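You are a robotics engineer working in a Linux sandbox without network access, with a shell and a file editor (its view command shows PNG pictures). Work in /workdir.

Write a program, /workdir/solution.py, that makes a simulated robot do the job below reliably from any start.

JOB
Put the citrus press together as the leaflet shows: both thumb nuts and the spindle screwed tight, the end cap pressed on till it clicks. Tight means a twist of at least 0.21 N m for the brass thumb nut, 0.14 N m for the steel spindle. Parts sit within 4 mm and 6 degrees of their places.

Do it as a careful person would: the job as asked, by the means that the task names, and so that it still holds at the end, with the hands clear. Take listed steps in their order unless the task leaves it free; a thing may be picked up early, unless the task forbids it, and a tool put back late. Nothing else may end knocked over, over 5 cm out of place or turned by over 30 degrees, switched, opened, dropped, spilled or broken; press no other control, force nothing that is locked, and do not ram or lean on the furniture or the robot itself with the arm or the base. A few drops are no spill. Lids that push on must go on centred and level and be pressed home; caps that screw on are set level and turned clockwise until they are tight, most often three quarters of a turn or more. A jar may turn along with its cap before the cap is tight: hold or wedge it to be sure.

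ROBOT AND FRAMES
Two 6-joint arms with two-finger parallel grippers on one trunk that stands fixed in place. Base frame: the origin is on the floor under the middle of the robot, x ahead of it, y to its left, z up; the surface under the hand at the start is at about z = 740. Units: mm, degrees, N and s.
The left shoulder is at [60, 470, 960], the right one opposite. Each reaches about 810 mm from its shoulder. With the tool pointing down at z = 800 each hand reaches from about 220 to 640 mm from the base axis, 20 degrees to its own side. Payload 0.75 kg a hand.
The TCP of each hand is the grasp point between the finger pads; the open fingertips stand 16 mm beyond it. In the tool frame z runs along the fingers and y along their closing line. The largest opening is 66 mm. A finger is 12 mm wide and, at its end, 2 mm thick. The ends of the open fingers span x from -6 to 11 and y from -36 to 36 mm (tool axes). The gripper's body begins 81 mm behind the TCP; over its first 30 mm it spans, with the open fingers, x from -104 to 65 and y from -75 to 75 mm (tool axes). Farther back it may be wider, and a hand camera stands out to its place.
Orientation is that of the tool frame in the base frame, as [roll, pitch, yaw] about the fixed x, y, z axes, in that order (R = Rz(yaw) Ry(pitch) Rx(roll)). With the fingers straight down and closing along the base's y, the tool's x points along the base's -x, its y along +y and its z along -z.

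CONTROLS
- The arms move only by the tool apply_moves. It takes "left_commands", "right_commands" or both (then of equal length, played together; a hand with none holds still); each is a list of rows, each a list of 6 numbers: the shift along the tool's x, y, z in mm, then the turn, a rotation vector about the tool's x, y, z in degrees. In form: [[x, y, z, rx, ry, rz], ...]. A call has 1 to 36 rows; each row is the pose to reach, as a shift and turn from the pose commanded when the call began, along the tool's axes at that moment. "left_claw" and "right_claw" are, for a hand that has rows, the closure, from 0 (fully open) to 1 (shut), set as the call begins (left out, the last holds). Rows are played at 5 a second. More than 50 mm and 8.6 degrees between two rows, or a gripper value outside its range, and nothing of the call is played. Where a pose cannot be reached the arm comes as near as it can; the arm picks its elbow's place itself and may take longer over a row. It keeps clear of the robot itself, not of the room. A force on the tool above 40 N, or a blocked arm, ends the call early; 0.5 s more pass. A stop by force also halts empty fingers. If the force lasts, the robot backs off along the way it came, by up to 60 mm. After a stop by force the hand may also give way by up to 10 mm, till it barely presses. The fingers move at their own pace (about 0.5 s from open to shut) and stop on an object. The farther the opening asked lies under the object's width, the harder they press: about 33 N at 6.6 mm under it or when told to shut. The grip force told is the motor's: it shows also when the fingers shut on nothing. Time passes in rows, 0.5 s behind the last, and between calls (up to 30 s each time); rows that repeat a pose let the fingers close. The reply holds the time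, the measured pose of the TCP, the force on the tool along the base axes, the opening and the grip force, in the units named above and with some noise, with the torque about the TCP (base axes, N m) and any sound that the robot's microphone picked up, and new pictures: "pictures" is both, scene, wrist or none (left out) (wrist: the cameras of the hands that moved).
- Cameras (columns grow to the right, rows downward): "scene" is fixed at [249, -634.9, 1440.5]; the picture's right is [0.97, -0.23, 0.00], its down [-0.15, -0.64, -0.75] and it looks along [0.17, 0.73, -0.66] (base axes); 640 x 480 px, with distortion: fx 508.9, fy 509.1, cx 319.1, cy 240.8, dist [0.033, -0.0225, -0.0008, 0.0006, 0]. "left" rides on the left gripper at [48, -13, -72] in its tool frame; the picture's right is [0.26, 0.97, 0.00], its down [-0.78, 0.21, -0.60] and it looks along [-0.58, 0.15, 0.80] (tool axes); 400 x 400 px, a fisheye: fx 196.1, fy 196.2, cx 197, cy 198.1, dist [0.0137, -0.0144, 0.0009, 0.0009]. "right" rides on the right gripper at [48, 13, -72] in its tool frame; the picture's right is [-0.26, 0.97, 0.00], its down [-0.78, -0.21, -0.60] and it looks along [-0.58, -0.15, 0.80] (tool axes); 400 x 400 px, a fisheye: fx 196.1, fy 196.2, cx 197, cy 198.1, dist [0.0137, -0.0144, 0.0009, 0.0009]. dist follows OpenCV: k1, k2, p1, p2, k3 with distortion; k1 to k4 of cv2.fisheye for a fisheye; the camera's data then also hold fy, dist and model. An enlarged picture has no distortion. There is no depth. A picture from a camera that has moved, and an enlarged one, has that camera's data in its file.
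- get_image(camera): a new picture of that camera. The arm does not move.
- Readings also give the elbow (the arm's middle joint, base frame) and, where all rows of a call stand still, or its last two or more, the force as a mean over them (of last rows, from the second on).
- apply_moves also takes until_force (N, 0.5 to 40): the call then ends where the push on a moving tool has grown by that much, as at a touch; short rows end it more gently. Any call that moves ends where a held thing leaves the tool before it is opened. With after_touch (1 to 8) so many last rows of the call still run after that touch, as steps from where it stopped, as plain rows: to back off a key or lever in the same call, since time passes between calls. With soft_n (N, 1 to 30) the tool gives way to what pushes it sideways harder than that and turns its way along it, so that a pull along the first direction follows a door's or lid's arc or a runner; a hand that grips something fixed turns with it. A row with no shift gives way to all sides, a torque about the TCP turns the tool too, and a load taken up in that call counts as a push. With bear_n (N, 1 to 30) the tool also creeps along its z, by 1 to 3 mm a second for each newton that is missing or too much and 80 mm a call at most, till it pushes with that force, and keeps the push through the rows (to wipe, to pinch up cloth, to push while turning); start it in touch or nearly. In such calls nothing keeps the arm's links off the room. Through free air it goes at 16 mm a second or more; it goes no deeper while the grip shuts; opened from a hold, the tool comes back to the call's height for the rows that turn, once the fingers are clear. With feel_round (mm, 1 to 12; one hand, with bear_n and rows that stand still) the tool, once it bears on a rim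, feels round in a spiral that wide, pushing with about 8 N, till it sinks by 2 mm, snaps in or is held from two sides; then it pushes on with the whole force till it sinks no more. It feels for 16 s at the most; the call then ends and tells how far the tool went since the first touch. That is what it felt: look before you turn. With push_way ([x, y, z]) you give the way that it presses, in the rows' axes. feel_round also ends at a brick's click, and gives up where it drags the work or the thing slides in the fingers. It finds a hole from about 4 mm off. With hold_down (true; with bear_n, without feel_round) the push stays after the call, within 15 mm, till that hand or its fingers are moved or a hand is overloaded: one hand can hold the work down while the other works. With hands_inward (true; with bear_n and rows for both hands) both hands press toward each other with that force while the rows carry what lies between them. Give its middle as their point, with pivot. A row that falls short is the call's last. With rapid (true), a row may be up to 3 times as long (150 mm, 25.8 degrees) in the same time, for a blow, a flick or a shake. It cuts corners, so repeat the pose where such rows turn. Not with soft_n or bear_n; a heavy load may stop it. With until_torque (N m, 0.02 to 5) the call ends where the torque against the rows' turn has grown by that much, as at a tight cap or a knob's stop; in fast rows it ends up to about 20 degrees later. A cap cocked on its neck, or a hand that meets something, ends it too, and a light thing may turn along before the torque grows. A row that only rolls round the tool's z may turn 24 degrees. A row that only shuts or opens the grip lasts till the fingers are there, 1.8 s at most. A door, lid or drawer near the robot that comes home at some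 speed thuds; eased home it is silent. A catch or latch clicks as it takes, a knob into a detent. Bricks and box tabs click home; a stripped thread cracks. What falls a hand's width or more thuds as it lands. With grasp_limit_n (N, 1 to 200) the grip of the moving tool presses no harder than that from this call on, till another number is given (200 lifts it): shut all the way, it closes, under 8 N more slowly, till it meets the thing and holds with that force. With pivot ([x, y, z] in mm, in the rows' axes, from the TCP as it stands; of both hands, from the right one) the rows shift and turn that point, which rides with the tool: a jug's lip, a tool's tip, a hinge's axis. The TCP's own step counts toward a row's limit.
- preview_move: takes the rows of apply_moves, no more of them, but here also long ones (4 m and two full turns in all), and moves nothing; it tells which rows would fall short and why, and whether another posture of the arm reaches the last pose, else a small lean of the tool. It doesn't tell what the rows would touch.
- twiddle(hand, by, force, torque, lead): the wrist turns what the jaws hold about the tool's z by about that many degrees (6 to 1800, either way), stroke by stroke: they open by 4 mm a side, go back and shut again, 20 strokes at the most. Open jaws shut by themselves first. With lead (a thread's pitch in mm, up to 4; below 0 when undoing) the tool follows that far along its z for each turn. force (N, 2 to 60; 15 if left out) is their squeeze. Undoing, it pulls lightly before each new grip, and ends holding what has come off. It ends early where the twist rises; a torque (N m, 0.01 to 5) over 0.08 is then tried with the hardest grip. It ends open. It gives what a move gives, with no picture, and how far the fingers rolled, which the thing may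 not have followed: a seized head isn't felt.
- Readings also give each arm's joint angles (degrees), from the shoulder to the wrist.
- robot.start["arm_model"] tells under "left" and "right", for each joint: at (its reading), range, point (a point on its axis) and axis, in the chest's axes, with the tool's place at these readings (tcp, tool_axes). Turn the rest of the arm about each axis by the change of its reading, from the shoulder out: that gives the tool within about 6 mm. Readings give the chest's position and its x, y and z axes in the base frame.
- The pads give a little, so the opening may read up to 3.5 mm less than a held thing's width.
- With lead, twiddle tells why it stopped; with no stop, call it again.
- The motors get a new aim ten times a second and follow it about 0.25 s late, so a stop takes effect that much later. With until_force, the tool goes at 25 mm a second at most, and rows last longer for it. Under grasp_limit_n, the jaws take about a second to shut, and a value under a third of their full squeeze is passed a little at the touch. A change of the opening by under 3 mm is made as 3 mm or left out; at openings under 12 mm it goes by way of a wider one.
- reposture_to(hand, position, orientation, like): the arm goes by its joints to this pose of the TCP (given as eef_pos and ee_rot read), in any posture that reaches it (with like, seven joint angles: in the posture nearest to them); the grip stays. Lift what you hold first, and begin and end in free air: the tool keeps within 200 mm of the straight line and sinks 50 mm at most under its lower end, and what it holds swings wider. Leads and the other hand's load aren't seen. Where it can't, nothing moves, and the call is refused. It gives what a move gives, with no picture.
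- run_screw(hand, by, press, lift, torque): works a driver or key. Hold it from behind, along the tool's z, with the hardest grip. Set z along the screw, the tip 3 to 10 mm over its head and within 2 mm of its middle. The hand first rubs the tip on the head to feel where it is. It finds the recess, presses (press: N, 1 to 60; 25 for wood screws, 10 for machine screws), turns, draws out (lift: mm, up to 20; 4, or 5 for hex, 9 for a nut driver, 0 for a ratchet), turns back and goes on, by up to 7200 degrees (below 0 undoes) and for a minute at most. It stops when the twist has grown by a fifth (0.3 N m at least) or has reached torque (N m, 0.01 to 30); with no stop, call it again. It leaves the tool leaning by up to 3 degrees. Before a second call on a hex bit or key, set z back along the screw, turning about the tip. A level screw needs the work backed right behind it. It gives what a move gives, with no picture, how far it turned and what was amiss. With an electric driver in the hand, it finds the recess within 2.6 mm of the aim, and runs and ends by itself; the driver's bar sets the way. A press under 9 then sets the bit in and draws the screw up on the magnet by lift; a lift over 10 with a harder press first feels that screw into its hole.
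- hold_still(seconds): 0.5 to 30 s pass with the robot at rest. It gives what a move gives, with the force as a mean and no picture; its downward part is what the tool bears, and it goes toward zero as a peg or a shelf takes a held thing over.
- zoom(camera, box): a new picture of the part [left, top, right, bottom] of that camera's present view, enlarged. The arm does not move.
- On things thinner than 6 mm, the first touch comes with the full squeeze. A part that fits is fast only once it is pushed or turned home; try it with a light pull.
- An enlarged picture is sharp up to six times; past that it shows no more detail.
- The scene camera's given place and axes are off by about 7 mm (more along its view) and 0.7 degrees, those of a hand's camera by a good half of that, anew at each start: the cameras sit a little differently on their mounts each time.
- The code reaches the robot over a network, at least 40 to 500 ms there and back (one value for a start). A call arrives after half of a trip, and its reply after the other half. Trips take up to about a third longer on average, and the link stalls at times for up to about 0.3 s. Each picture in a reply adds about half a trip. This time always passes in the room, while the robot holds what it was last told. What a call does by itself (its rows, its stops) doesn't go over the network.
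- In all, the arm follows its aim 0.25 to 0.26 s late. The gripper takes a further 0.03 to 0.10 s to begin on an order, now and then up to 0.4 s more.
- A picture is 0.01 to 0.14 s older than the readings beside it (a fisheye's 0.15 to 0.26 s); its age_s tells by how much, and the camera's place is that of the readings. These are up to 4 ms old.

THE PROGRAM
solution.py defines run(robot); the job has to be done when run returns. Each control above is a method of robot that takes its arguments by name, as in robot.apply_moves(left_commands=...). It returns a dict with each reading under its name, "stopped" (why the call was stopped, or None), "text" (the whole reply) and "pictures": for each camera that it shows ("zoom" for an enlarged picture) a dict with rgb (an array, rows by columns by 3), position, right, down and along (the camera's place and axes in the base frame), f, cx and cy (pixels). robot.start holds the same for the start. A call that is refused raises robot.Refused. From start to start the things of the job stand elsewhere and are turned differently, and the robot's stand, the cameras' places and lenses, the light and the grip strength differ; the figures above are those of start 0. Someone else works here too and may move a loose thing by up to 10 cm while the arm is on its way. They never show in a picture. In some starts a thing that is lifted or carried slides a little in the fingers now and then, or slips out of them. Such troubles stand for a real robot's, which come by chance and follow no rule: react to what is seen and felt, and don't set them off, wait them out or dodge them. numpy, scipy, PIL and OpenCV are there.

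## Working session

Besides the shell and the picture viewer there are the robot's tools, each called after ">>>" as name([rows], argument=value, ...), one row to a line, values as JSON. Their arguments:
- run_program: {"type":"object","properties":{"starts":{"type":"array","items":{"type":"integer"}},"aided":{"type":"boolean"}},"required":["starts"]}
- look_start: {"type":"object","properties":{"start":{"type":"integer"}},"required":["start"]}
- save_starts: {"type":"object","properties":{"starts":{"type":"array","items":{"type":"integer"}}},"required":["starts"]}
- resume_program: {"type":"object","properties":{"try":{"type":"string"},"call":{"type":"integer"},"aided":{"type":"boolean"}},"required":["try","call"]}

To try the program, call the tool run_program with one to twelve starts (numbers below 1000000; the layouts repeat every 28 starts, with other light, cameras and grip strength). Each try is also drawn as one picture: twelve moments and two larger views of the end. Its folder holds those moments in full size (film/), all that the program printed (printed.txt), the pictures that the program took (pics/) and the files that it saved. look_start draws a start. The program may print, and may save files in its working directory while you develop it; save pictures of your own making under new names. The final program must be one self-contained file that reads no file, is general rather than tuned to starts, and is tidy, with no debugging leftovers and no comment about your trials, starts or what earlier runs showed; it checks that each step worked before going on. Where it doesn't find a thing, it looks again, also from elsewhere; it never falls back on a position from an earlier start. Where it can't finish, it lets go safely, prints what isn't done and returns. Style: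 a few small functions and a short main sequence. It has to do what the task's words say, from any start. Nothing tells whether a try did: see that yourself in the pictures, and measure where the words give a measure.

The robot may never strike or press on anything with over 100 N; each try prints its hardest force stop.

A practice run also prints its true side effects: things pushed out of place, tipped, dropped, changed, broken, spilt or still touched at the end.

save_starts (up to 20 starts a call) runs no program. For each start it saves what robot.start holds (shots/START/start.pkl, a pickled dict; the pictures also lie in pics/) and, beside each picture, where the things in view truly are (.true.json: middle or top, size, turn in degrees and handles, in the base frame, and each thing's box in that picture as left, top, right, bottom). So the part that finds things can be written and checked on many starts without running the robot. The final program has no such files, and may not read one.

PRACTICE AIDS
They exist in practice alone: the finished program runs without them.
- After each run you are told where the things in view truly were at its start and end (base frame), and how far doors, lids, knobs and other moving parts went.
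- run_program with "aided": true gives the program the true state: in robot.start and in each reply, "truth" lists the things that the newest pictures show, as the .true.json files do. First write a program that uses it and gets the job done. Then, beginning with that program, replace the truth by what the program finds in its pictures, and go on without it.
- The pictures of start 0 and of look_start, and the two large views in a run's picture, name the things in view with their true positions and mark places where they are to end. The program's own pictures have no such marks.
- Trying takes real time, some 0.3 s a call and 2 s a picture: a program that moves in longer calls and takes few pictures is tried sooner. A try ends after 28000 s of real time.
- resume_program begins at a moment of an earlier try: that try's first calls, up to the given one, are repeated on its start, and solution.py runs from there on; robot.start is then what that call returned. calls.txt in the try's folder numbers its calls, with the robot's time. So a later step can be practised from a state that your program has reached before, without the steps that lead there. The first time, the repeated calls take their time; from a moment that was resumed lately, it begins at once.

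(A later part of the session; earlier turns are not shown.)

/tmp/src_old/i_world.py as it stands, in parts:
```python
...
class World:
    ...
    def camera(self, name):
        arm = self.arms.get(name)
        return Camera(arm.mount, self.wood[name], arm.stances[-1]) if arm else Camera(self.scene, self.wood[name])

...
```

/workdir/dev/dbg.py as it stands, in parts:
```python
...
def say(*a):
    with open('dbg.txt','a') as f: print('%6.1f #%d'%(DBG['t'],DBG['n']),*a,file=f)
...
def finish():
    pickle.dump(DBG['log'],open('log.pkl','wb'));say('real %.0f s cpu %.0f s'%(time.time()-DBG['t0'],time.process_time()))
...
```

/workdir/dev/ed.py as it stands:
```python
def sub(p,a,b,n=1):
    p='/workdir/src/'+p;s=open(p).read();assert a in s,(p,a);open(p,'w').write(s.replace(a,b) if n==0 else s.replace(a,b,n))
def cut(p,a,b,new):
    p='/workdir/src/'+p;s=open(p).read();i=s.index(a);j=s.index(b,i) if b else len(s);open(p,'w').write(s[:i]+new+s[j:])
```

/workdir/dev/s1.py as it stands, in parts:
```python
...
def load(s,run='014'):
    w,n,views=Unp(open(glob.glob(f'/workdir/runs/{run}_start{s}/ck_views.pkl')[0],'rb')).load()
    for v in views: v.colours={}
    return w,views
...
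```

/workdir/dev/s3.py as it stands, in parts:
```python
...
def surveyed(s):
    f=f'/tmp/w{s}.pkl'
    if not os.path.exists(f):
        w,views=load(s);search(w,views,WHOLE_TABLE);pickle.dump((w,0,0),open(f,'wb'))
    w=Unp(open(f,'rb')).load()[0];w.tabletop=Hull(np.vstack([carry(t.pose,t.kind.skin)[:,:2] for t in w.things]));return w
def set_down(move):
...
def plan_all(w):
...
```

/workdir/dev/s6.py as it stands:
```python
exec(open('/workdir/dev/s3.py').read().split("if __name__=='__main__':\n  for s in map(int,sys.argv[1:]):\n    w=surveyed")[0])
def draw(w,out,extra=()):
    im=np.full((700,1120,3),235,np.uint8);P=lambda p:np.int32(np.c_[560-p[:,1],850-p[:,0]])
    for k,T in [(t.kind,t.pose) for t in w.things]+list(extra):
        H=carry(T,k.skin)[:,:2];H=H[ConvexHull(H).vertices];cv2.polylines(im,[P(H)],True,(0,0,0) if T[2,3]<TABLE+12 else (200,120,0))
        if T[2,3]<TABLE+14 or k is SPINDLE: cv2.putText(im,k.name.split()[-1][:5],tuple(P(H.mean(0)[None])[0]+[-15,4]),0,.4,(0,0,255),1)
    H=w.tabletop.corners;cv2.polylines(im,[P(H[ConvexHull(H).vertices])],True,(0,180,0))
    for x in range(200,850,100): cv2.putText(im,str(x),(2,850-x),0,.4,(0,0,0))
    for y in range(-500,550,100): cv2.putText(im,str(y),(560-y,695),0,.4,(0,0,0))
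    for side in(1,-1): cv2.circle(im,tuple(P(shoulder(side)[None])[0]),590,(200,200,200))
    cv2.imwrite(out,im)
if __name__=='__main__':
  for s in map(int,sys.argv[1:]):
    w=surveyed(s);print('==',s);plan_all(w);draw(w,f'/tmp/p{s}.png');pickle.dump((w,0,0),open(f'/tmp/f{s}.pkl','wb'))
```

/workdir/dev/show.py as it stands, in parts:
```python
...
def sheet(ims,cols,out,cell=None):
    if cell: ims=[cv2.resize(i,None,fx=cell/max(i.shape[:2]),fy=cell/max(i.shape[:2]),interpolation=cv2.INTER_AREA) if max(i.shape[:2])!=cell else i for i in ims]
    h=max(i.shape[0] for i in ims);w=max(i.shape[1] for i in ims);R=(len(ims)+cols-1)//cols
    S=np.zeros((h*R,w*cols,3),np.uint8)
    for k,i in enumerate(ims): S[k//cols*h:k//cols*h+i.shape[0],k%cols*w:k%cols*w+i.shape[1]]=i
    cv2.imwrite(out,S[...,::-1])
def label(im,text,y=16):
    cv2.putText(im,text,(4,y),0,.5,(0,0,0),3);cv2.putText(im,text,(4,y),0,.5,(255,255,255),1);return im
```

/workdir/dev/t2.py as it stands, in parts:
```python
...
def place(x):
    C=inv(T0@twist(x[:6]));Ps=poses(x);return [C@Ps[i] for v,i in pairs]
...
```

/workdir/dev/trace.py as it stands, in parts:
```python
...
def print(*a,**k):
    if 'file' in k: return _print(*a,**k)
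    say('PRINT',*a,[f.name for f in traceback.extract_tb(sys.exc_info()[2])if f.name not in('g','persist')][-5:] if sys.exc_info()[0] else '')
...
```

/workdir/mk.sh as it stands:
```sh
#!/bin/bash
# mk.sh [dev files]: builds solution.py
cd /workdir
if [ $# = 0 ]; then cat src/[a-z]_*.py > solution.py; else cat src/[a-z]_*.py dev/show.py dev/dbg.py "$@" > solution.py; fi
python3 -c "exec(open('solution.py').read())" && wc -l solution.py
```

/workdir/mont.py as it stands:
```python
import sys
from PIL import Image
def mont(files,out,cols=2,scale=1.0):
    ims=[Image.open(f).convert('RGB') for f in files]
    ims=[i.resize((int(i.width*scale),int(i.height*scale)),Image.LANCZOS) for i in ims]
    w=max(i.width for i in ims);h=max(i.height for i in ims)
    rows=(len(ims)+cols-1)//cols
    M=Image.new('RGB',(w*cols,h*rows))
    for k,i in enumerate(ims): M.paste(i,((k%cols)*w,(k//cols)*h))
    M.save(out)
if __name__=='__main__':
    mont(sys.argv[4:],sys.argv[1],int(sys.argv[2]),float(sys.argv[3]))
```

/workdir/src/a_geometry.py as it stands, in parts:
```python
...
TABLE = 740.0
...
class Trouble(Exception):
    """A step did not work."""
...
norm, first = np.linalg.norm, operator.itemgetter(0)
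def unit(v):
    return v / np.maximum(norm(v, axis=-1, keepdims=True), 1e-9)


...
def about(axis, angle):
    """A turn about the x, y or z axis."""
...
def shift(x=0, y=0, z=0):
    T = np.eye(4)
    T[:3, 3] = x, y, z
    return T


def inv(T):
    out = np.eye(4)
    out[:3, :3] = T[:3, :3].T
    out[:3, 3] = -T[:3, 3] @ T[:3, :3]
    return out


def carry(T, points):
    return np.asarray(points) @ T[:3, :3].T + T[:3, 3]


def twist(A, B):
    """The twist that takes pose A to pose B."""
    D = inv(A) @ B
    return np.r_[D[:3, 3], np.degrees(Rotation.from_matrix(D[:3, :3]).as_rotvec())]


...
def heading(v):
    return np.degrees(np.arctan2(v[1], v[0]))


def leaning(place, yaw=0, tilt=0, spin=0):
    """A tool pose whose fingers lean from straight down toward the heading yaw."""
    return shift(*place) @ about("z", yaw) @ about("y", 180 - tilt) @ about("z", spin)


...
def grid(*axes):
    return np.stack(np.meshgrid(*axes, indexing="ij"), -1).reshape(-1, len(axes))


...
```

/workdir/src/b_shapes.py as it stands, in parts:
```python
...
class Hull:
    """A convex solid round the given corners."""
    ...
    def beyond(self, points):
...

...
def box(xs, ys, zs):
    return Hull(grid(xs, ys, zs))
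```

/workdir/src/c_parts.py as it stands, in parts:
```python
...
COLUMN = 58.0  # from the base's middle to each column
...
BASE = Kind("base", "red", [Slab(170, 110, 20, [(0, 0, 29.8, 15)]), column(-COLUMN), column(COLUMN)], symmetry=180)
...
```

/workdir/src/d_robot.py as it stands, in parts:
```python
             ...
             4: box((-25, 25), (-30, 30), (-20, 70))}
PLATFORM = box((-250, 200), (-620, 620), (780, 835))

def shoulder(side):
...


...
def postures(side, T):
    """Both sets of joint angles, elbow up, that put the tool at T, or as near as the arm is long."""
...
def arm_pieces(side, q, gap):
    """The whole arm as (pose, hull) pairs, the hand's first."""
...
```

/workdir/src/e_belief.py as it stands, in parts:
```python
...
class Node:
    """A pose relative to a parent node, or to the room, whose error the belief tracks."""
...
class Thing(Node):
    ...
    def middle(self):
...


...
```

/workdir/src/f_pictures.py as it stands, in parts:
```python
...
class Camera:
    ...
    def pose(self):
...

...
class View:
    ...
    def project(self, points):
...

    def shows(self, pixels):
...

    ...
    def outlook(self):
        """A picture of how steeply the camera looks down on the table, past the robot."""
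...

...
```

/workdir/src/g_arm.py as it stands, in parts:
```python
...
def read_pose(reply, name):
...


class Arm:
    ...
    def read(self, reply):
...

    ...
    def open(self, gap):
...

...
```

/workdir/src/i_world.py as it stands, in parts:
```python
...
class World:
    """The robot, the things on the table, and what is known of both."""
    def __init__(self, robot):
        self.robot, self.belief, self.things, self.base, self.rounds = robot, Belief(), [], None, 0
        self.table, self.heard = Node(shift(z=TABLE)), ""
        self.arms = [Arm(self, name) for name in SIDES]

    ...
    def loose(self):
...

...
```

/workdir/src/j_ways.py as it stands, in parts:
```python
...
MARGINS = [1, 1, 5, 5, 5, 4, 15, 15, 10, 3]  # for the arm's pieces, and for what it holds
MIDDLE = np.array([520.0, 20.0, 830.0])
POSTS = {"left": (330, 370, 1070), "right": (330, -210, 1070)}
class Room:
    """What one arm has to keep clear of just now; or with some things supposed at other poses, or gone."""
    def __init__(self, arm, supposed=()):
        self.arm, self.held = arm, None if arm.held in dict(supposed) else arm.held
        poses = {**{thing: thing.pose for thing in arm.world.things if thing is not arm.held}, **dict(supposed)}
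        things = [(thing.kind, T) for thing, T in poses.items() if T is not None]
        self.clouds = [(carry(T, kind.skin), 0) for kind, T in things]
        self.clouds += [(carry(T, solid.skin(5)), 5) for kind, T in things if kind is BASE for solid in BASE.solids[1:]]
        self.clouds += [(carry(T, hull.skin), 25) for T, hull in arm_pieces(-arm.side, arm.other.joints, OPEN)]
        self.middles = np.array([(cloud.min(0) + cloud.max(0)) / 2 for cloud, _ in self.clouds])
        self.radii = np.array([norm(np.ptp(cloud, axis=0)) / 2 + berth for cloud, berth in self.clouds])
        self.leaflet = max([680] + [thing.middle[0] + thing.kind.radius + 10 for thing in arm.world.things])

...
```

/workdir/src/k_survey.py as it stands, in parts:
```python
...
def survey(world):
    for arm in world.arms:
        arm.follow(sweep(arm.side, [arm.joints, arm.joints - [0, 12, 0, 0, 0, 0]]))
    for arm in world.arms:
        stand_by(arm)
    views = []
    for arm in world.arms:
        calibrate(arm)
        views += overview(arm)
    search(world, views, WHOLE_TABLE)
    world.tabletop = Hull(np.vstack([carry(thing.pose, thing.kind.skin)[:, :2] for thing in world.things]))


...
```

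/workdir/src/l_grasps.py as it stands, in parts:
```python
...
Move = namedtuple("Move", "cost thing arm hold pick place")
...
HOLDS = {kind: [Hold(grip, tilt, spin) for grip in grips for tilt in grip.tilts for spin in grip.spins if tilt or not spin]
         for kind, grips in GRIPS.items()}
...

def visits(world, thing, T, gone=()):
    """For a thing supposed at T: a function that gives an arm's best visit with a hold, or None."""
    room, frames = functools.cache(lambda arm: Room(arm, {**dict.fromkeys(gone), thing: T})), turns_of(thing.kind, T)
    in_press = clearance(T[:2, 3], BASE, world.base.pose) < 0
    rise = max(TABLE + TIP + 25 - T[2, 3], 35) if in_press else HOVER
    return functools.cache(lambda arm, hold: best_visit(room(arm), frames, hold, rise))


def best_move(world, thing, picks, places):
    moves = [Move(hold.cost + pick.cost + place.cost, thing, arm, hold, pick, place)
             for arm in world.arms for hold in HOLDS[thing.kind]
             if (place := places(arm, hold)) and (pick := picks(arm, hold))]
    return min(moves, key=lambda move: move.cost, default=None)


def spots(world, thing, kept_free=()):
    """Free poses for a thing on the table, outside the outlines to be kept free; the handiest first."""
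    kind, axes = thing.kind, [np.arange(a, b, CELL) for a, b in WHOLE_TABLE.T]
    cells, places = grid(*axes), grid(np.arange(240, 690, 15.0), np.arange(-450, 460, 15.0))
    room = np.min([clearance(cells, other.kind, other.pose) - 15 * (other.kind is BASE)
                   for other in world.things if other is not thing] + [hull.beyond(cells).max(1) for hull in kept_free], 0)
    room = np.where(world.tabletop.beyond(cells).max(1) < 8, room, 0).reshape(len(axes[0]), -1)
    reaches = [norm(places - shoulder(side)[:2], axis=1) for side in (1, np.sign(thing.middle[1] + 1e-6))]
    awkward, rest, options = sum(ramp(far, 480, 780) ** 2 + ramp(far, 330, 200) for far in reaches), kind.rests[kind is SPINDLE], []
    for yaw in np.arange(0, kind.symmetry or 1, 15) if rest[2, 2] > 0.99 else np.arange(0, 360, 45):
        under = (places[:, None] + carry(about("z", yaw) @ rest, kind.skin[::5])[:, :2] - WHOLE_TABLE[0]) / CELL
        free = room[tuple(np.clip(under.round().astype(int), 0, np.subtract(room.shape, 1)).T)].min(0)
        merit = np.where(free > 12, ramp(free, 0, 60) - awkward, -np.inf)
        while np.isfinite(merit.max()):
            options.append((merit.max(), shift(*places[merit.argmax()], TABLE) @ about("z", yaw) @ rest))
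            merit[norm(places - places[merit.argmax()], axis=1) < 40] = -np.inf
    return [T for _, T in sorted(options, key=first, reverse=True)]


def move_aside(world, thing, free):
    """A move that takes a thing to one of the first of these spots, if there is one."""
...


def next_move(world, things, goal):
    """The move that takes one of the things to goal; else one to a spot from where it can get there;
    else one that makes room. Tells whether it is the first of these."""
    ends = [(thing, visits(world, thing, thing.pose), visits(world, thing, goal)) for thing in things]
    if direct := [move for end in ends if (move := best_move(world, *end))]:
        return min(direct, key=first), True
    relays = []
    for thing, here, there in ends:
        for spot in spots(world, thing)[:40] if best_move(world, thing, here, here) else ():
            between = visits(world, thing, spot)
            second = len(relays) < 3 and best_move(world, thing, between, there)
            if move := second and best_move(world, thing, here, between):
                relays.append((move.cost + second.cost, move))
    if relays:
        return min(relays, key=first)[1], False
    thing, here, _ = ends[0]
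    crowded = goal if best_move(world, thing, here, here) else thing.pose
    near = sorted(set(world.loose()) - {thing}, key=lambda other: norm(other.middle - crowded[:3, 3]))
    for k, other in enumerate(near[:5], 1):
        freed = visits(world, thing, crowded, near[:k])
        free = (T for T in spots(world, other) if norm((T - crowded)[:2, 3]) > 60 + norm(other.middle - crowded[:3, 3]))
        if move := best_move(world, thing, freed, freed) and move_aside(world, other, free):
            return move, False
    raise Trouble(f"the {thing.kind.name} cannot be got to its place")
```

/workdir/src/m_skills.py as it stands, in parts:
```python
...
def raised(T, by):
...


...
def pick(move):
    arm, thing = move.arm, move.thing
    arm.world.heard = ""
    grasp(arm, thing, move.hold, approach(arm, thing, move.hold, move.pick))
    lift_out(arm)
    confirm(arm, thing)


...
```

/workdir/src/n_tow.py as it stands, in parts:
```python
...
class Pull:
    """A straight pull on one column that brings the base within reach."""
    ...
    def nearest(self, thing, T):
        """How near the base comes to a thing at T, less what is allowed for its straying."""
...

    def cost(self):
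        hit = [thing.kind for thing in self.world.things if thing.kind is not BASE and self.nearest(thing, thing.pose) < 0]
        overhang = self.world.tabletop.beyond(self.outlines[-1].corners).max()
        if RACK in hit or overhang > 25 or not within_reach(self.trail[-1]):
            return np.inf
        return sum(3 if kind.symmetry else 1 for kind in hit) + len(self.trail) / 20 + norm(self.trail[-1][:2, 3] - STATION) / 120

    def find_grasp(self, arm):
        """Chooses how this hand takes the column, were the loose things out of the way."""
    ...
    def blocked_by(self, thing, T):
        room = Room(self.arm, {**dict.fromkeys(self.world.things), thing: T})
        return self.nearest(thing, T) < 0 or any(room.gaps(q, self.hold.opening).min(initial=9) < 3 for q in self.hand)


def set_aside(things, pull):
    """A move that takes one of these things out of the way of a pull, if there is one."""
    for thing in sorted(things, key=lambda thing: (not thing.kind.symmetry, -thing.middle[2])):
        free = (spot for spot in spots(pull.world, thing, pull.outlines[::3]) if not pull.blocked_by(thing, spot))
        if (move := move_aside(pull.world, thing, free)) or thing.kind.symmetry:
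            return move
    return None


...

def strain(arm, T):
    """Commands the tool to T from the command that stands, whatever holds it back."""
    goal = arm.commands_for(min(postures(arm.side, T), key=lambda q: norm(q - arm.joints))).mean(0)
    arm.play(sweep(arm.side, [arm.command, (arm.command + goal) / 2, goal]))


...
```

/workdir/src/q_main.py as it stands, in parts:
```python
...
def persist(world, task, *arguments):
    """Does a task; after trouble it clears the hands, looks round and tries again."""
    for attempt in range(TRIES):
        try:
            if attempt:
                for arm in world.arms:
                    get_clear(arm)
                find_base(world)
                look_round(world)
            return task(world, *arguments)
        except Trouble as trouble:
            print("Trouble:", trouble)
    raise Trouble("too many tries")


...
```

View /tmp/m.png

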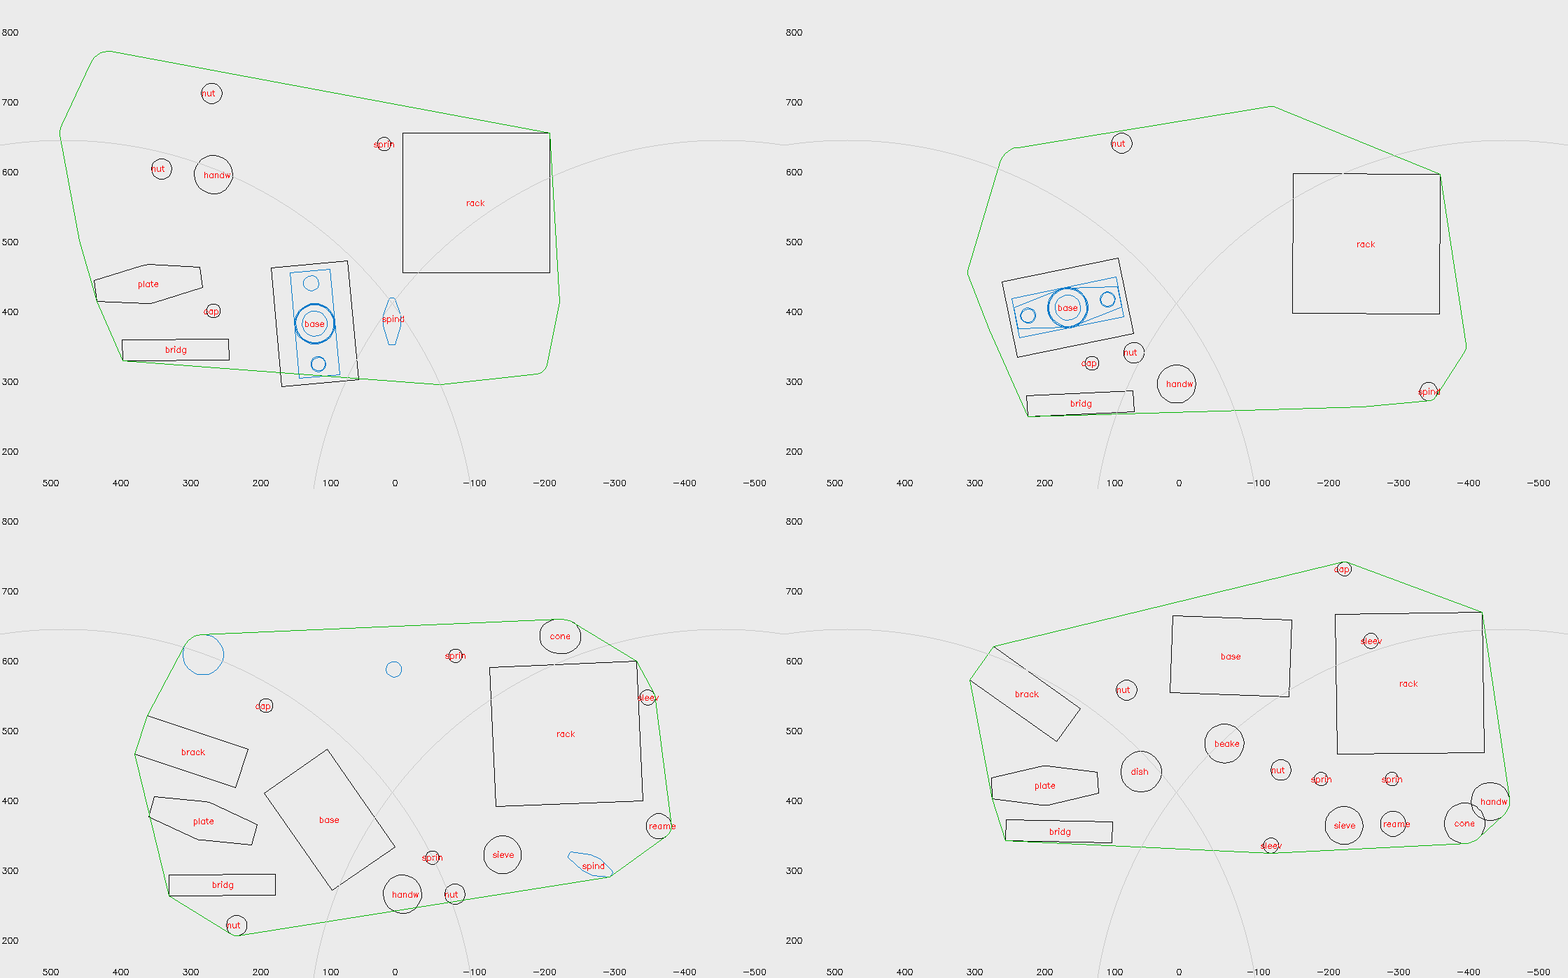

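```bash
cd /workdir; cat > /tmp/a.py <<'E'
exec(open('/workdir/dev/s6.py').read().split("if __name__=='__main__':\n  for s in map(int,sys.argv[1:]):\n    w=surveyed(s);print('==',s);plan_all(w);draw")[0])
w=surveyed(11);home=heading(shoulder(1)-w.base.middle)
for x in(-COLUMN,COLUMN):
  for turn in range(-40,61,10):
    p=Pull(w,x,about('z',home+turn)[:3,0]);c=p.cost()
    print(x,round(home+turn),len(p.trail),'%.1f'%c,[p.find_grasp(a) for a in w.arms],[t.kind.name[-5:] for t in w.things if t.kind is not BASE and p.nearest(t,t.pose)<0],round(w.tabletop.beyond(p.outlines[-1].corners).max()))
E
python3 /tmp/a.py
cat > dev/e6.py <<'E'
def run(robot):
    def main():
        world=World(robot)
        for arm in world.arms:
          S=read_pose(robot.start,arm.name)
          for y in (150*arm.side,):
            for name,yaw,tilt,spin in (('rail x',90,0,0),('lever back',180,0,0),('camera back',0,0,0),('lean35',0,35,0),('lean35 flipped',0,35,180)):
              for z in (750,765,800):
                out=[]
                for x in range(330,190,-10):
                    T=leaning((x,y,z),yaw,tilt,spin)
                    rows=[twist(S,raised(T,150)).tolist(),twist(S,T).tolist()]
                    r=robot.preview_move(**{arm.name+'_commands':rows})
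                    q=min(postures(arm.side,T),key=lambda q:norm(q[3:]))
                    g=min(PLATFORM.beyond(carry(P,h.skin)).max(1).min() for P,h in arm_pieces(arm.side,q,46))
                    txt=r['text'].replace('\n','|')
                    if x==330 and z==750: say(txt[:200])
                    if 'row 2' in txt.lower() or 'rows 1' in txt.lower() or 'short' in txt.split('.')[0]: say(name,z,x,'model gap %.0f'%g,txt[:260]);break
          break
    guarded(main)
E
./mk.sh dev/e6.py 2>&1 | tail -1; cat >> dev/dbg.py <<'E'
def guarded(f,*a):
    try: f(*a)
    except Exception: say(traceback.format_exc()[-1500:])
    finish()
E
./mk.sh dev/e6.py
```

```text
-58.0 95 45 inf [False, True] ['acket', 'b nut'] 139
-58.0 105 45 inf [False, True] ['acket', ' dish', 'b nut', 'plate', 'eaker'] 69
-58.0 115 45 inf [False, True] ['ridge', 'acket', ' dish', 'b nut', 'plate', 'eaker'] 54
-58.0 125 43 inf [False, True] ['ridge', 'acket', ' dish', 'b nut', 'plate', 'eaker'] 28
-58.0 135 42 inf [False, True] ['ridge', ' dish', 'b nut', 'plate', 'eaker'] 71
-58.0 145 42 inf [False, True] ['ridge', ' dish', 'b nut', 'plate', 'eaker'] 110
-58.0 155 45 inf [False, True] ['ridge', ' dish', 'b nut', 'b nut', 'eaker'] 166
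-58.0 165 45 inf [False, True] ['leeve', ' dish', 'b nut', 'eaker'] 181
-58.0 175 45 inf [False, True] ['leeve', 'b nut', 'pring', 'eaker'] 192
-58.0 185 45 inf [False, True] ['leeve', 'b nut', 'rack', 'sieve', 'pring', 'eaker'] 196
-58.0 195 45 inf [False, True] ['leeve', 'b nut', 'rack', 'sieve', 'pring', 'eaker'] 193
58.0 95 45 inf [True, False] ['acket', 'b nut'] 163
58.0 105 42 inf [True, False] ['acket', 'b nut'] 123
58.0 115 37 inf [True, True] ['acket', 'b nut', 'plate'] 71
58.0 125 35 inf [True, True] ['ridge', 'acket', ' dish', 'b nut', 'plate', 'eaker'] 38
58.0 135 35 inf [True, True] ['ridge', 'acket', ' dish', 'b nut', 'plate', 'eaker'] 32
58.0 145 35 inf [True, True] ['ridge', ' dish', 'b nut', 'plate', 'eaker'] 65
58.0 155 37 inf [True, True] ['ridge', ' dish', 'b nut', 'plate', 'eaker'] 106
58.0 165 40 inf [True, True] ['ridge', ' dish', 'b nut', 'plate', 'eaker'] 147
58.0 175 45 inf [True, True] [' dish', 'b nut', 'eaker'] 196
58.0 185 45 inf [True, True] ['leeve', ' dish', 'b nut', 'eaker'] 185
58.0 195 45 inf [True, True] ['leeve', ' dish', 'b nut', 'eaker'] 176
2122 solution.py
2126 solution.py
```

>>> run_program(starts=[5])

```text
start 5: the program ran to its end; ended at 27 s after 139 calls; force stops 0; side effects: none; picture: runs/030_start5/film.png
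truly, at the start (base frame, mm): press base middle [483.0, -44.0, 857.0], turned -87.0 degrees; black drip dish middle [612.0, 225.0, 747.0], turned -18.0 degrees; juice beaker middle [595.0, -20.0, 770.0], turned 14.0 degrees; wide red bracket middle [522.0, 145.0, 744.0], turned 97.0 degrees; juice cone middle [608.0, -125.0, 754.0], turned -61.0 degrees; brass pip sieve middle [353.0, -89.0, 748.0], turned 94.0 degrees; ribbed reamer middle [289.0, -262.0, 757.0], turned -54.0 degrees; black sleeve middle [358.0, -402.0, 782.0], turned -31.0 degrees; return spring middle [343.0, -322.0, 767.0], turned -109.0 degrees; black sleeve middle [689.0, -133.0, 782.0], turned -149.0 degrees; return spring middle [366.0, -168.0, 767.0], turned 3.0 degrees; domed press plate middle [394.0, 192.0, 751.0], turned -90.0 degrees; narrow red bridge middle [274.0, 137.0, 747.0], turned 93.0 degrees; black handwheel middle [303.0, 0.0, 746.0], turned -68.0 degrees; brass thumb nut middle [647.0, 80.0, 747.0], turned 108.0 degrees; brass thumb nut middle [381.0, 29.0, 747.0], turned 6.0 degrees
truly, at the end (base frame, mm): press base middle [483.0, -44.0, 857.0], turned -87.0 degrees; black drip dish middle [612.0, 225.0, 747.0], turned -18.0 degrees; juice beaker middle [595.0, -20.0, 770.0], turned 14.0 degrees; wide red bracket middle [522.0, 145.0, 744.0], turned 97.0 degrees; juice cone middle [608.0, -125.0, 754.0], turned -61.0 degrees; brass pip sieve middle [353.0, -89.0, 748.0], turned 94.0 degrees; ribbed reamer middle [289.0, -262.0, 757.0], turned -54.0 degrees; black sleeve middle [358.0, -402.0, 782.0], turned -31.0 degrees; return spring middle [343.0, -322.0, 767.0], turned -109.0 degrees; black sleeve middle [689.0, -133.0, 782.0], turned -149.0 degrees; return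 spring middle [366.0, -168.0, 767.0], turned 3.0 degrees; domed press plate middle [394.0, 192.0, 751.0], turned -90.0 degrees; narrow red bridge middle [274.0, 137.0, 747.0], turned 93.0 degrees; black handwheel middle [303.0, 0.0, 746.0], turned -68.0 degrees; brass thumb nut middle [647.0, 80.0, 747.0], turned 108.0 degrees; brass thumb nut middle [381.0, 29.0, 747.0], turned 6.0 degrees
```

```bash
cd /workdir; cut -c1-330 runs/030_start5/dbg.txt; ls runs/030_start5/film shots/5/pics shots/11/pics shots/3/pics; python3 mont.py /tmp/m.png 2 1.2 shots/11/pics/000_scene.png shots/3/pics/000_scene.png
```

```text
   0.0 #0 every row is in reach
   0.0 #0 rail x 750 250 model gap -4 left hand would fall short: row 2 (row 2: the arm would meet the robot's body; short by 5.0 mm and 0.0 degrees; no clear posture reaches the last pose from here; it does with the tool turned by [-11.0, 11.0, 0.0] degrees about the base axes)
   0.0 #0 rail x 765 230 model gap -15 left hand would fall short: row 2 (row 2: the arm would meet the robot's body; short by 31.0 mm and 0.0 degrees; no clear posture reaches the last pose from here; it does with the tool turned by [-11.0, 11.0, 0.0] degrees about the base axes)
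   0.0 #0 rail x 800 220 model gap -15 left hand would fall short: row 2 (row 2: the arm would meet the robot's body; short by 19.0 mm and 0.0 degrees; no clear posture reaches the last pose from here; it does with the tool turned by [0.0, 15.0, 0.0] degrees about the base axes)
   0.0 #0 every row is in reach
   0.0 #0 lever back 750 200 model gap -21 left hand would fall short: row 2 (row 2: the arm would meet the robot's body; short by 34.0 mm and 0.0 degrees; no clear posture reaches the last pose from here; it does with the tool turned by [-11.0, 11.0, 0.0] degrees about the base axes)
   0.0 #0 lever back 765 200 model gap -22 left hand would fall short: row 2 (row 2: the arm would meet the robot's body; short by 18.0 mm and 0.0 degrees; no clear posture reaches the last pose from here; it does with the tool turned by [-11.0, 11.0, 0.0] degrees about the base axes)
   0.0 #0 every row is in reach
   0.0 #0 camera back 750 230 model gap -17 left hand would fall short: row 2 (row 2: the arm would meet the robot's body; short by 10.0 mm and 0.0 degrees; no clear posture reaches the last pose from here; it does with the tool turned by [-11.0, 11.0, 0.0] degrees about the base axes)
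   0.0 #0 camera back 765 200 model gap -22 left hand would fall short: row 2 (row 2: the arm would meet the robot's body; short by 23.0 mm and 0.0 degrees; no clear posture reaches the last pose from here; it does with the tool turned by [-11.0, 11.0, 0.0] degrees about the base axes)
   0.0 #0 every row is in reach
   0.0 #0 lean35 750 270 model gap -16 left hand would fall short: row 2 (row 2: the arm would meet the robot's body; short by 51.0 mm and 0.0 degrees; no clear posture reaches the last pose from here; it does with the tool turned by [-9.0, 10.0, -6.0] degrees about the base axes)
   0.0 #0 lean35 765 270 model gap -24 left hand would fall short: row 2 (row 2: the arm would meet the robot's body; short by 37.0 mm and 0.0 degrees; no clear posture reaches the last pose from here; it does with the tool turned by [-9.0, 10.0, -6.0] degrees about the base axes)
   0.0 #0 lean35 800 260 model gap -18 left hand would fall short: row 2 (row 2: the arm would meet the robot's body; short by 6.0 mm and 0.0 degrees; no clear posture reaches the last pose from here; it does with the tool turned by [-9.0, 10.0, -6.0] degrees about the base axes)
   0.0 #0 left hand would fall short: row 2 (row 2: the arm would meet the robot's body; short by 53.0 mm and 0.0 degrees; no clear posture reaches the last pose from here; it does with the tool turned by [-9.0
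   0.0 #0 lean35 flipped 750 330 model gap -24 left hand would fall short: row 2 (row 2: the arm would meet the robot's body; short by 53.0 mm and 0.0 degrees; no clear posture reaches the last pose from here; it does with the tool turned by [-9.0, 10.0, -6.0] degrees about the base axes)
   0.0 #0 lean35 flipped 765 330 model gap -26 left hand would fall short: row 2 (row 2: the arm would meet the robot's body; short by 36.0 mm and 0.0 degrees; no clear posture reaches the last pose from here; it does with the tool turned by [-9.0, 10.0, -6.0] degrees about the base axes)
   0.0 #0 lean35 flipped 800 320 model gap -16 left hand would fall short: row 2 (row 2: the arm would meet the robot's body; short by 7.0 mm and 0.0 degrees; no clear posture reaches the last pose from here; it does with the tool turned by [-9.0, 10.0, -6.0] degrees about the base axes)
   0.0 #0 real 21 s cpu 1 s
runs/030_start5/film:
00_0s.png
01_5s.png
02_5s.png
03_10s.png
04_10s.png
05_15s.png
06_15s.png
07_20s.png
08_20s.png
09_26s.png
10_26s.png
11_27s.png

shots/11/pics:
000_left.json
000_left.png
000_left.true.json
000_right.json
000_right.png
000_right.true.json
000_scene.json
000_scene.png
000_scene.true.json

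shots/3/pics:
000_left.json
000_left.png
000_left.true.json
000_right.json
000_right.png
000_right.true.json
000_scene.json
000_scene.png
000_scene.true.json

shots/5/pics:
000_left.json
000_left.png
000_left.true.json
000_right.json
000_right.png
000_right.true.json
000_scene.json
000_scene.png
000_scene.true.json
```

View /tmp/m.png

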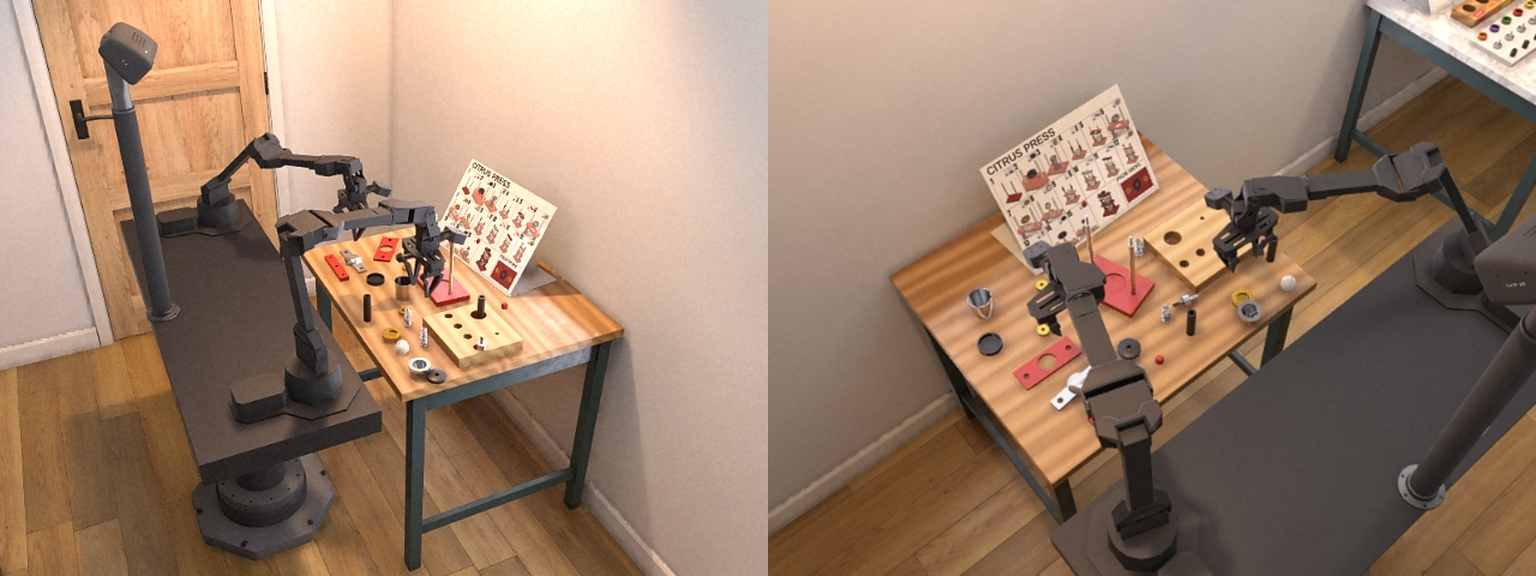

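```bash
cd /workdir; cat > /tmp/a.py <<'E'
exec(open('/workdir/dev/s3.py').read().split("if __name__=='__main__':\n  for s in map(int,sys.argv[1:]):\n    w=surveyed")[0])
ims=[]
for s in (3,4,5,10,11,17,19,8):
    _,views=load(s);w=surveyed(s);res=2.2
    xs,ys=np.arange(860,150,-res),np.arange(600,-600,-res);cells=grid(xs,ys,[TABLE]);im=np.zeros((len(cells),3));best=np.zeros(len(cells))
    for v in views:
        px=v.project(carry(inv(v.camera.pose),cells));x,y=np.clip(px+.5,0,v.size-1).astype(int).T;ok=v.shows(px)&(v.outlook[y//8,x//8]>0)
        q=unit(v.camera.pose[:3,3]-cells)[:,2]*ok;m=q>best;im[m]=v.image[y[m],x[m]];best[m]=q[m]
    im=np.uint8(im.reshape(len(xs),len(ys),3)).copy()
    H=w.tabletop.corners;lo,hi=H.min(0),H.max(0);P=lambda p:np.int32(np.c_[600-p[:,1],860-p[:,0]]/res)
    cv2.polylines(im,[P(H[ConvexHull(H).vertices])],True,(0,255,0));cv2.rectangle(im,*map(tuple,P(np.array([lo,hi]))),(0,255,255));ims.append(label(im,str(s)))
sheet(ims,3,'/tmp/m.png')
E
python3 /tmp/a.py
```

```text
(no output)
```

View /tmp/m.png

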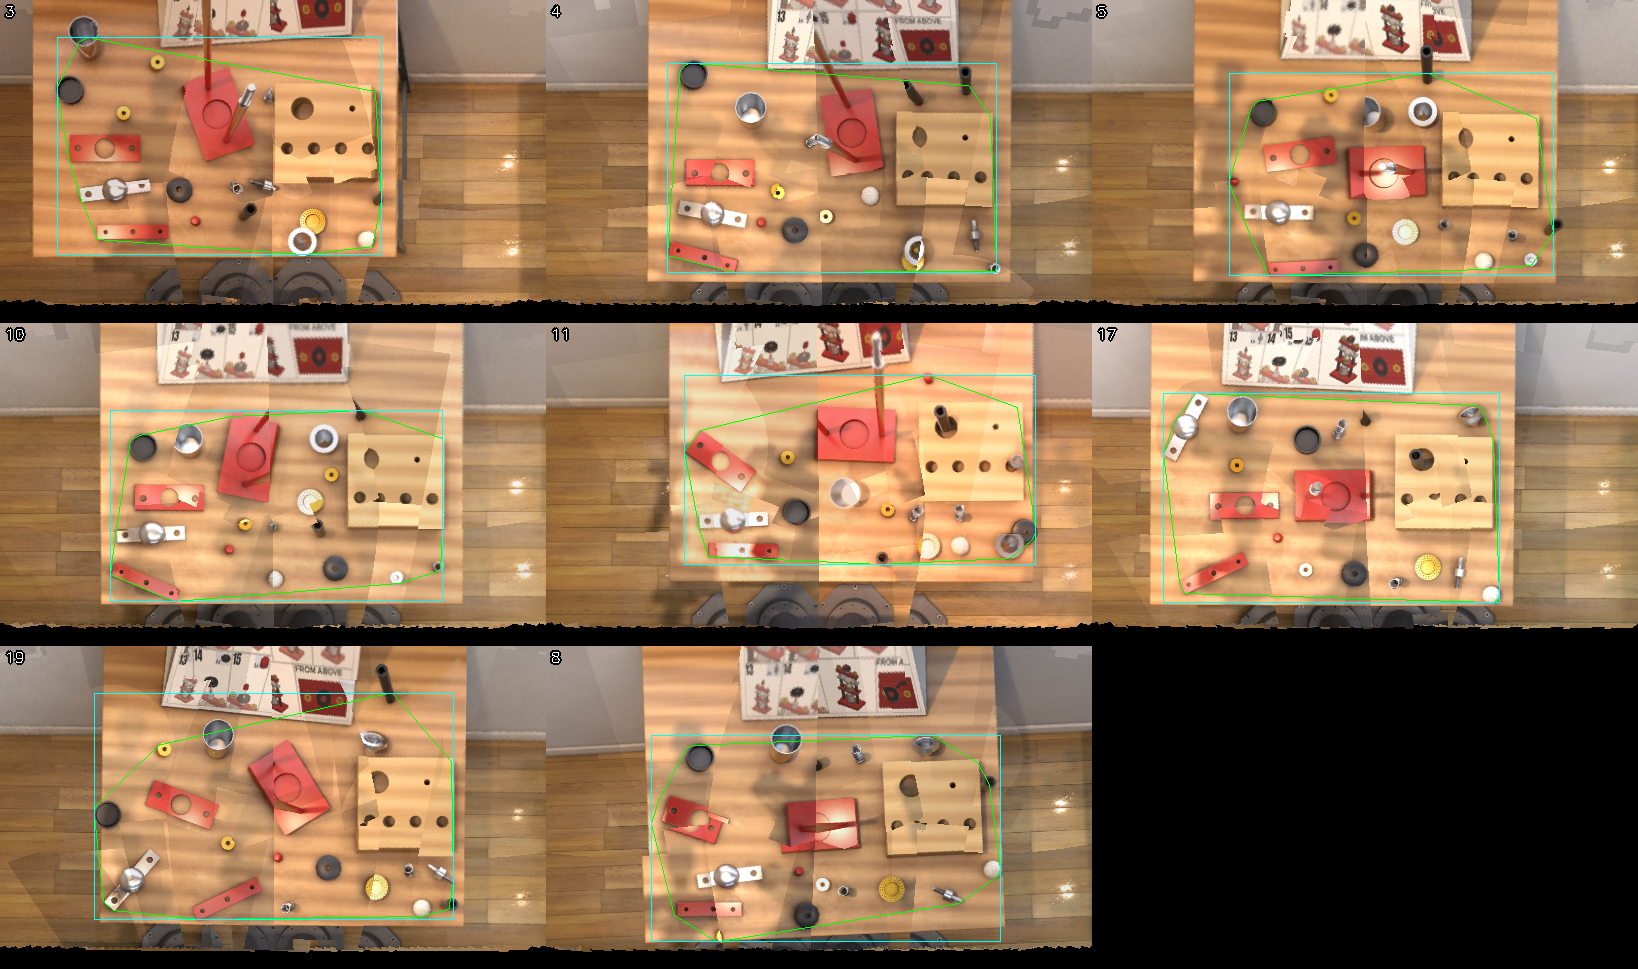

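```bash
cd /workdir; python3 - <<'E'
import sys;sys.path.insert(0,'dev')
from ed import *
sub('d_robot.py','PLATFORM = box((-250, 200)','PLATFORM = box((-250, 180)')
sub('k_survey.py','''    world.tabletop = Hull(np.vstack([carry(thing.pose, thing.kind.skin)[:, :2] for thing in world.things]))
''','''    x, y, _ = np.vstack([carry(thing.pose, thing.kind.skin) for thing in world.things]).T
    world.tabletop = Hull(grid((x.min(), LEAFLET - 10), (y.min(), y.max())))
''')
sub('j_ways.py','max([680] +','max([LEAFLET] +')
sub('j_ways.py','MIDDLE = ','LEAFLET = 680.0  # it stands behind the parts, and no nearer than this\nMIDDLE = ')
sub('l_grasps.py','.max(1) < 8, room, 0)','.max(1) < 0, room, 0)')
sub('l_grasps.py','''def visits(world, thing, T, gone=()):''','''def visits(world, thing, T, supposed=()):''')
sub('l_grasps.py','Room(arm, {**dict.fromkeys(gone), thing: T})','Room(arm, {**dict(supposed), thing: T})')
sub('l_grasps.py','crowded, near[:k])','crowded, dict.fromkeys(near[:k]))')
sub('l_grasps.py','Move(hold.cost + pick.cost + place.cost,','Move(hold.cost + pick.cost + place.cost + 0.7 * world.failed.count((arm, hold)),')
sub('i_world.py','self.table, self.heard = Node(shift(z=TABLE)), ""','self.table, self.tabletop = Node(shift(z=TABLE)), None\n        self.heard, self.trying, self.failed = "", None, []')
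sub('m_skills.py','''    arm.world.heard = ""
''','''    arm.world.heard, arm.world.trying = "", (arm, move.hold)
''')
sub('q_main.py','''            print("Trouble:", trouble)
''','''            print("Trouble:", trouble)
            world.failed.append(world.trying)
''')
sub('n_tow.py','overhang = self.world.tabletop.beyond(self.outlines[-1].corners).max()','overhang = self.world.tabletop.beyond(self.outlines[-1].corners).max()')
cut('n_tow.py','def set_aside','def strain','''    def cuts_off(self, thing, T):
        """Whether the base, at the end of its way, keeps both hands from a thing at T."""
        world = self.world
        there = visits(world, thing, T, {**dict.fromkeys(world.loose()), world.base: self.trail[-1]})
        return not any(there(arm, hold) for arm in world.arms for hold in HOLDS[thing.kind])

    def set_aside(self, thing):
        """A move that takes a thing out of the way, if there is one."""
        free = (T for T in spots(self.world, thing, self.outlines[::3])
                if not self.blocked_by(thing, T) and not self.cuts_off(thing, T))
        return move_aside(self.world, thing, free)


def choose_pull(world):
    """The best pull, and the move that has to come before it, if any."""
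    home, things = heading(shoulder(1) - world.base.middle), sorted(world.loose(), key=lambda thing: -thing.middle[2])
    pulls = [Pull(world, x, about("z", home + turn)[:3, 0]) for x in (-COLUMN, COLUMN) for turn in range(-40, 61, 10)]
    for arm, (cost, pull) in itertools.product(world.arms, sorted(((pull.cost(), pull) for pull in pulls), key=first)):
        if cost < np.inf and pull.find_grasp(arm):
            blockers = [thing for thing in things if pull.blocked_by(thing, thing.pose)]
            cut_off = (thing for thing in things if pull.cuts_off(thing, thing.pose))
            movers = [thing for thing in blockers if thing.kind.symmetry][:1] or blockers or cut_off
            move = next(filter(None, map(pull.set_aside, movers)), None)
            if move or not blockers:
                return pull, move
    raise Trouble("the base cannot be pulled within reach")


''')
sub('n_tow.py','''for q in self.hand)


    def cuts_off''','''for q in self.hand)

    def cuts_off''')
E
sed -i 's/w.tabletop=Hull(np.vstack(\[carry(t.pose,t.kind.skin)\[:,:2\] for t in w.things\]));return w/x,y,_=np.vstack([carry(t.pose,t.kind.skin) for t in w.things]).T;w.tabletop=Hull(grid((x.min(),670),(y.min(),y.max())));w.failed=[];return w/' dev/s3.py
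(timeout 560 python3 dev/s3.py 3 4 5 > /tmp/a.txt 2>&1 &) ; timeout 560 python3 dev/s3.py 11 10 19 > /tmp/b.txt 2>&1; sleep 5; cat /tmp/a.txt /tmp/b.txt | cut -c1-420
```

```text
== 3 [603. 124. 858.] []
   aside sleeve l [386.  65.] [525. 240.] 0.8 0
   aside spring l [450.  86.] [315.  15.] 1.1 0
   aside spindle l [455.  22.] [423.5 450. ] 4.5 90
   aside end cap l [374. 170.] [375.   0.] 3.0 0
   aside handwheel l [442. 205.] [420. 225.] 2.8 0
   tow left -58.0 178 23 66 -> [506. 118.] 9
   tow left -58.0 -178 13 66 -> [406. 112.] 5
   tow left -58.0 -176 3 66 -> [387. 110.] 5
   31 s
TROUBLE the spring cannot be got to its place
dish:l45(5.5) beak:l50(4.3) slee:l62(3.0) slee:r62(3.8) brac:l10(3.2) cone:r60(5.4) siev:r45(5.0) ream:r45(4.2) spri:r35(2.3) 58 s
== 11 [611. -78. 857.] ['spindle']
   aside press plate l [425. 187.] [375. -30.] 4.3 25
TROUBLE the base cannot be pulled within reach
 11 s
== 10 [561.  54. 858.] []
   aside spring r [411.  -1.] [375. -30.] 2.0 0
   aside end cap l [361.  97.] [330. 210.] 2.2 0
   aside thumb nut l [417.  64.] [270. -75.] 2.4 25
   tow left 58.0 170 23 72 -> [462.  71.] 169
   tow left 58.0 175 13 66 -> [363.  83.] 172
   tow left 58.0 118 3 66 -> [353.  94.] 166
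   26 s
dish:l45(5.4) beak:l50(4.0) slee:r62(3.1) slee:r62(3.4) brac:l10(3.2) cone:r45(5.8) siev:r45(4.8) ream:r45(4.0) spri:l35(2.6) spri:r35(2.2) plat:l0(2.3) brid:l0(1.7) nut:r38(2.6) nut:r38(3.0) spin:r40(2.2) hand:r35(3.4) cap:l0(2.5) 67 s
== 19 [546. -35. 857.] []
   aside bridge l [305. 100.] [345. 225.] 2.2 0
   aside end cap r [395. -11.] [ 270. -135.] 3.0 0
   aside thumb nut l [424.  99.] [600. 375.] 2.0 0
   tow left -58.0 134 29 66 -> [485.   6.] 0
   tow left -58.0 133 19 66 -> [414.  59.] -22
   tow left -58.0 131 9 66 -> [357. 110.] -33
   22 s
dish:l45(5.3) beak:l50(4.3) slee:r55(3.5) slee:r55(3.9) brac:l10(3.7) cone:r60(7.7) siev:r45(4.5) ream:r45(3.9) spri:l0(2.0) spri:r35(2.7) plat:l0(2.2) brid:l40(4.2) nut:l0(1.6) nut:l25(2.1) spin:r70(3.6) hand:r35(3.7) cap:l25(3.6) 56 s
```

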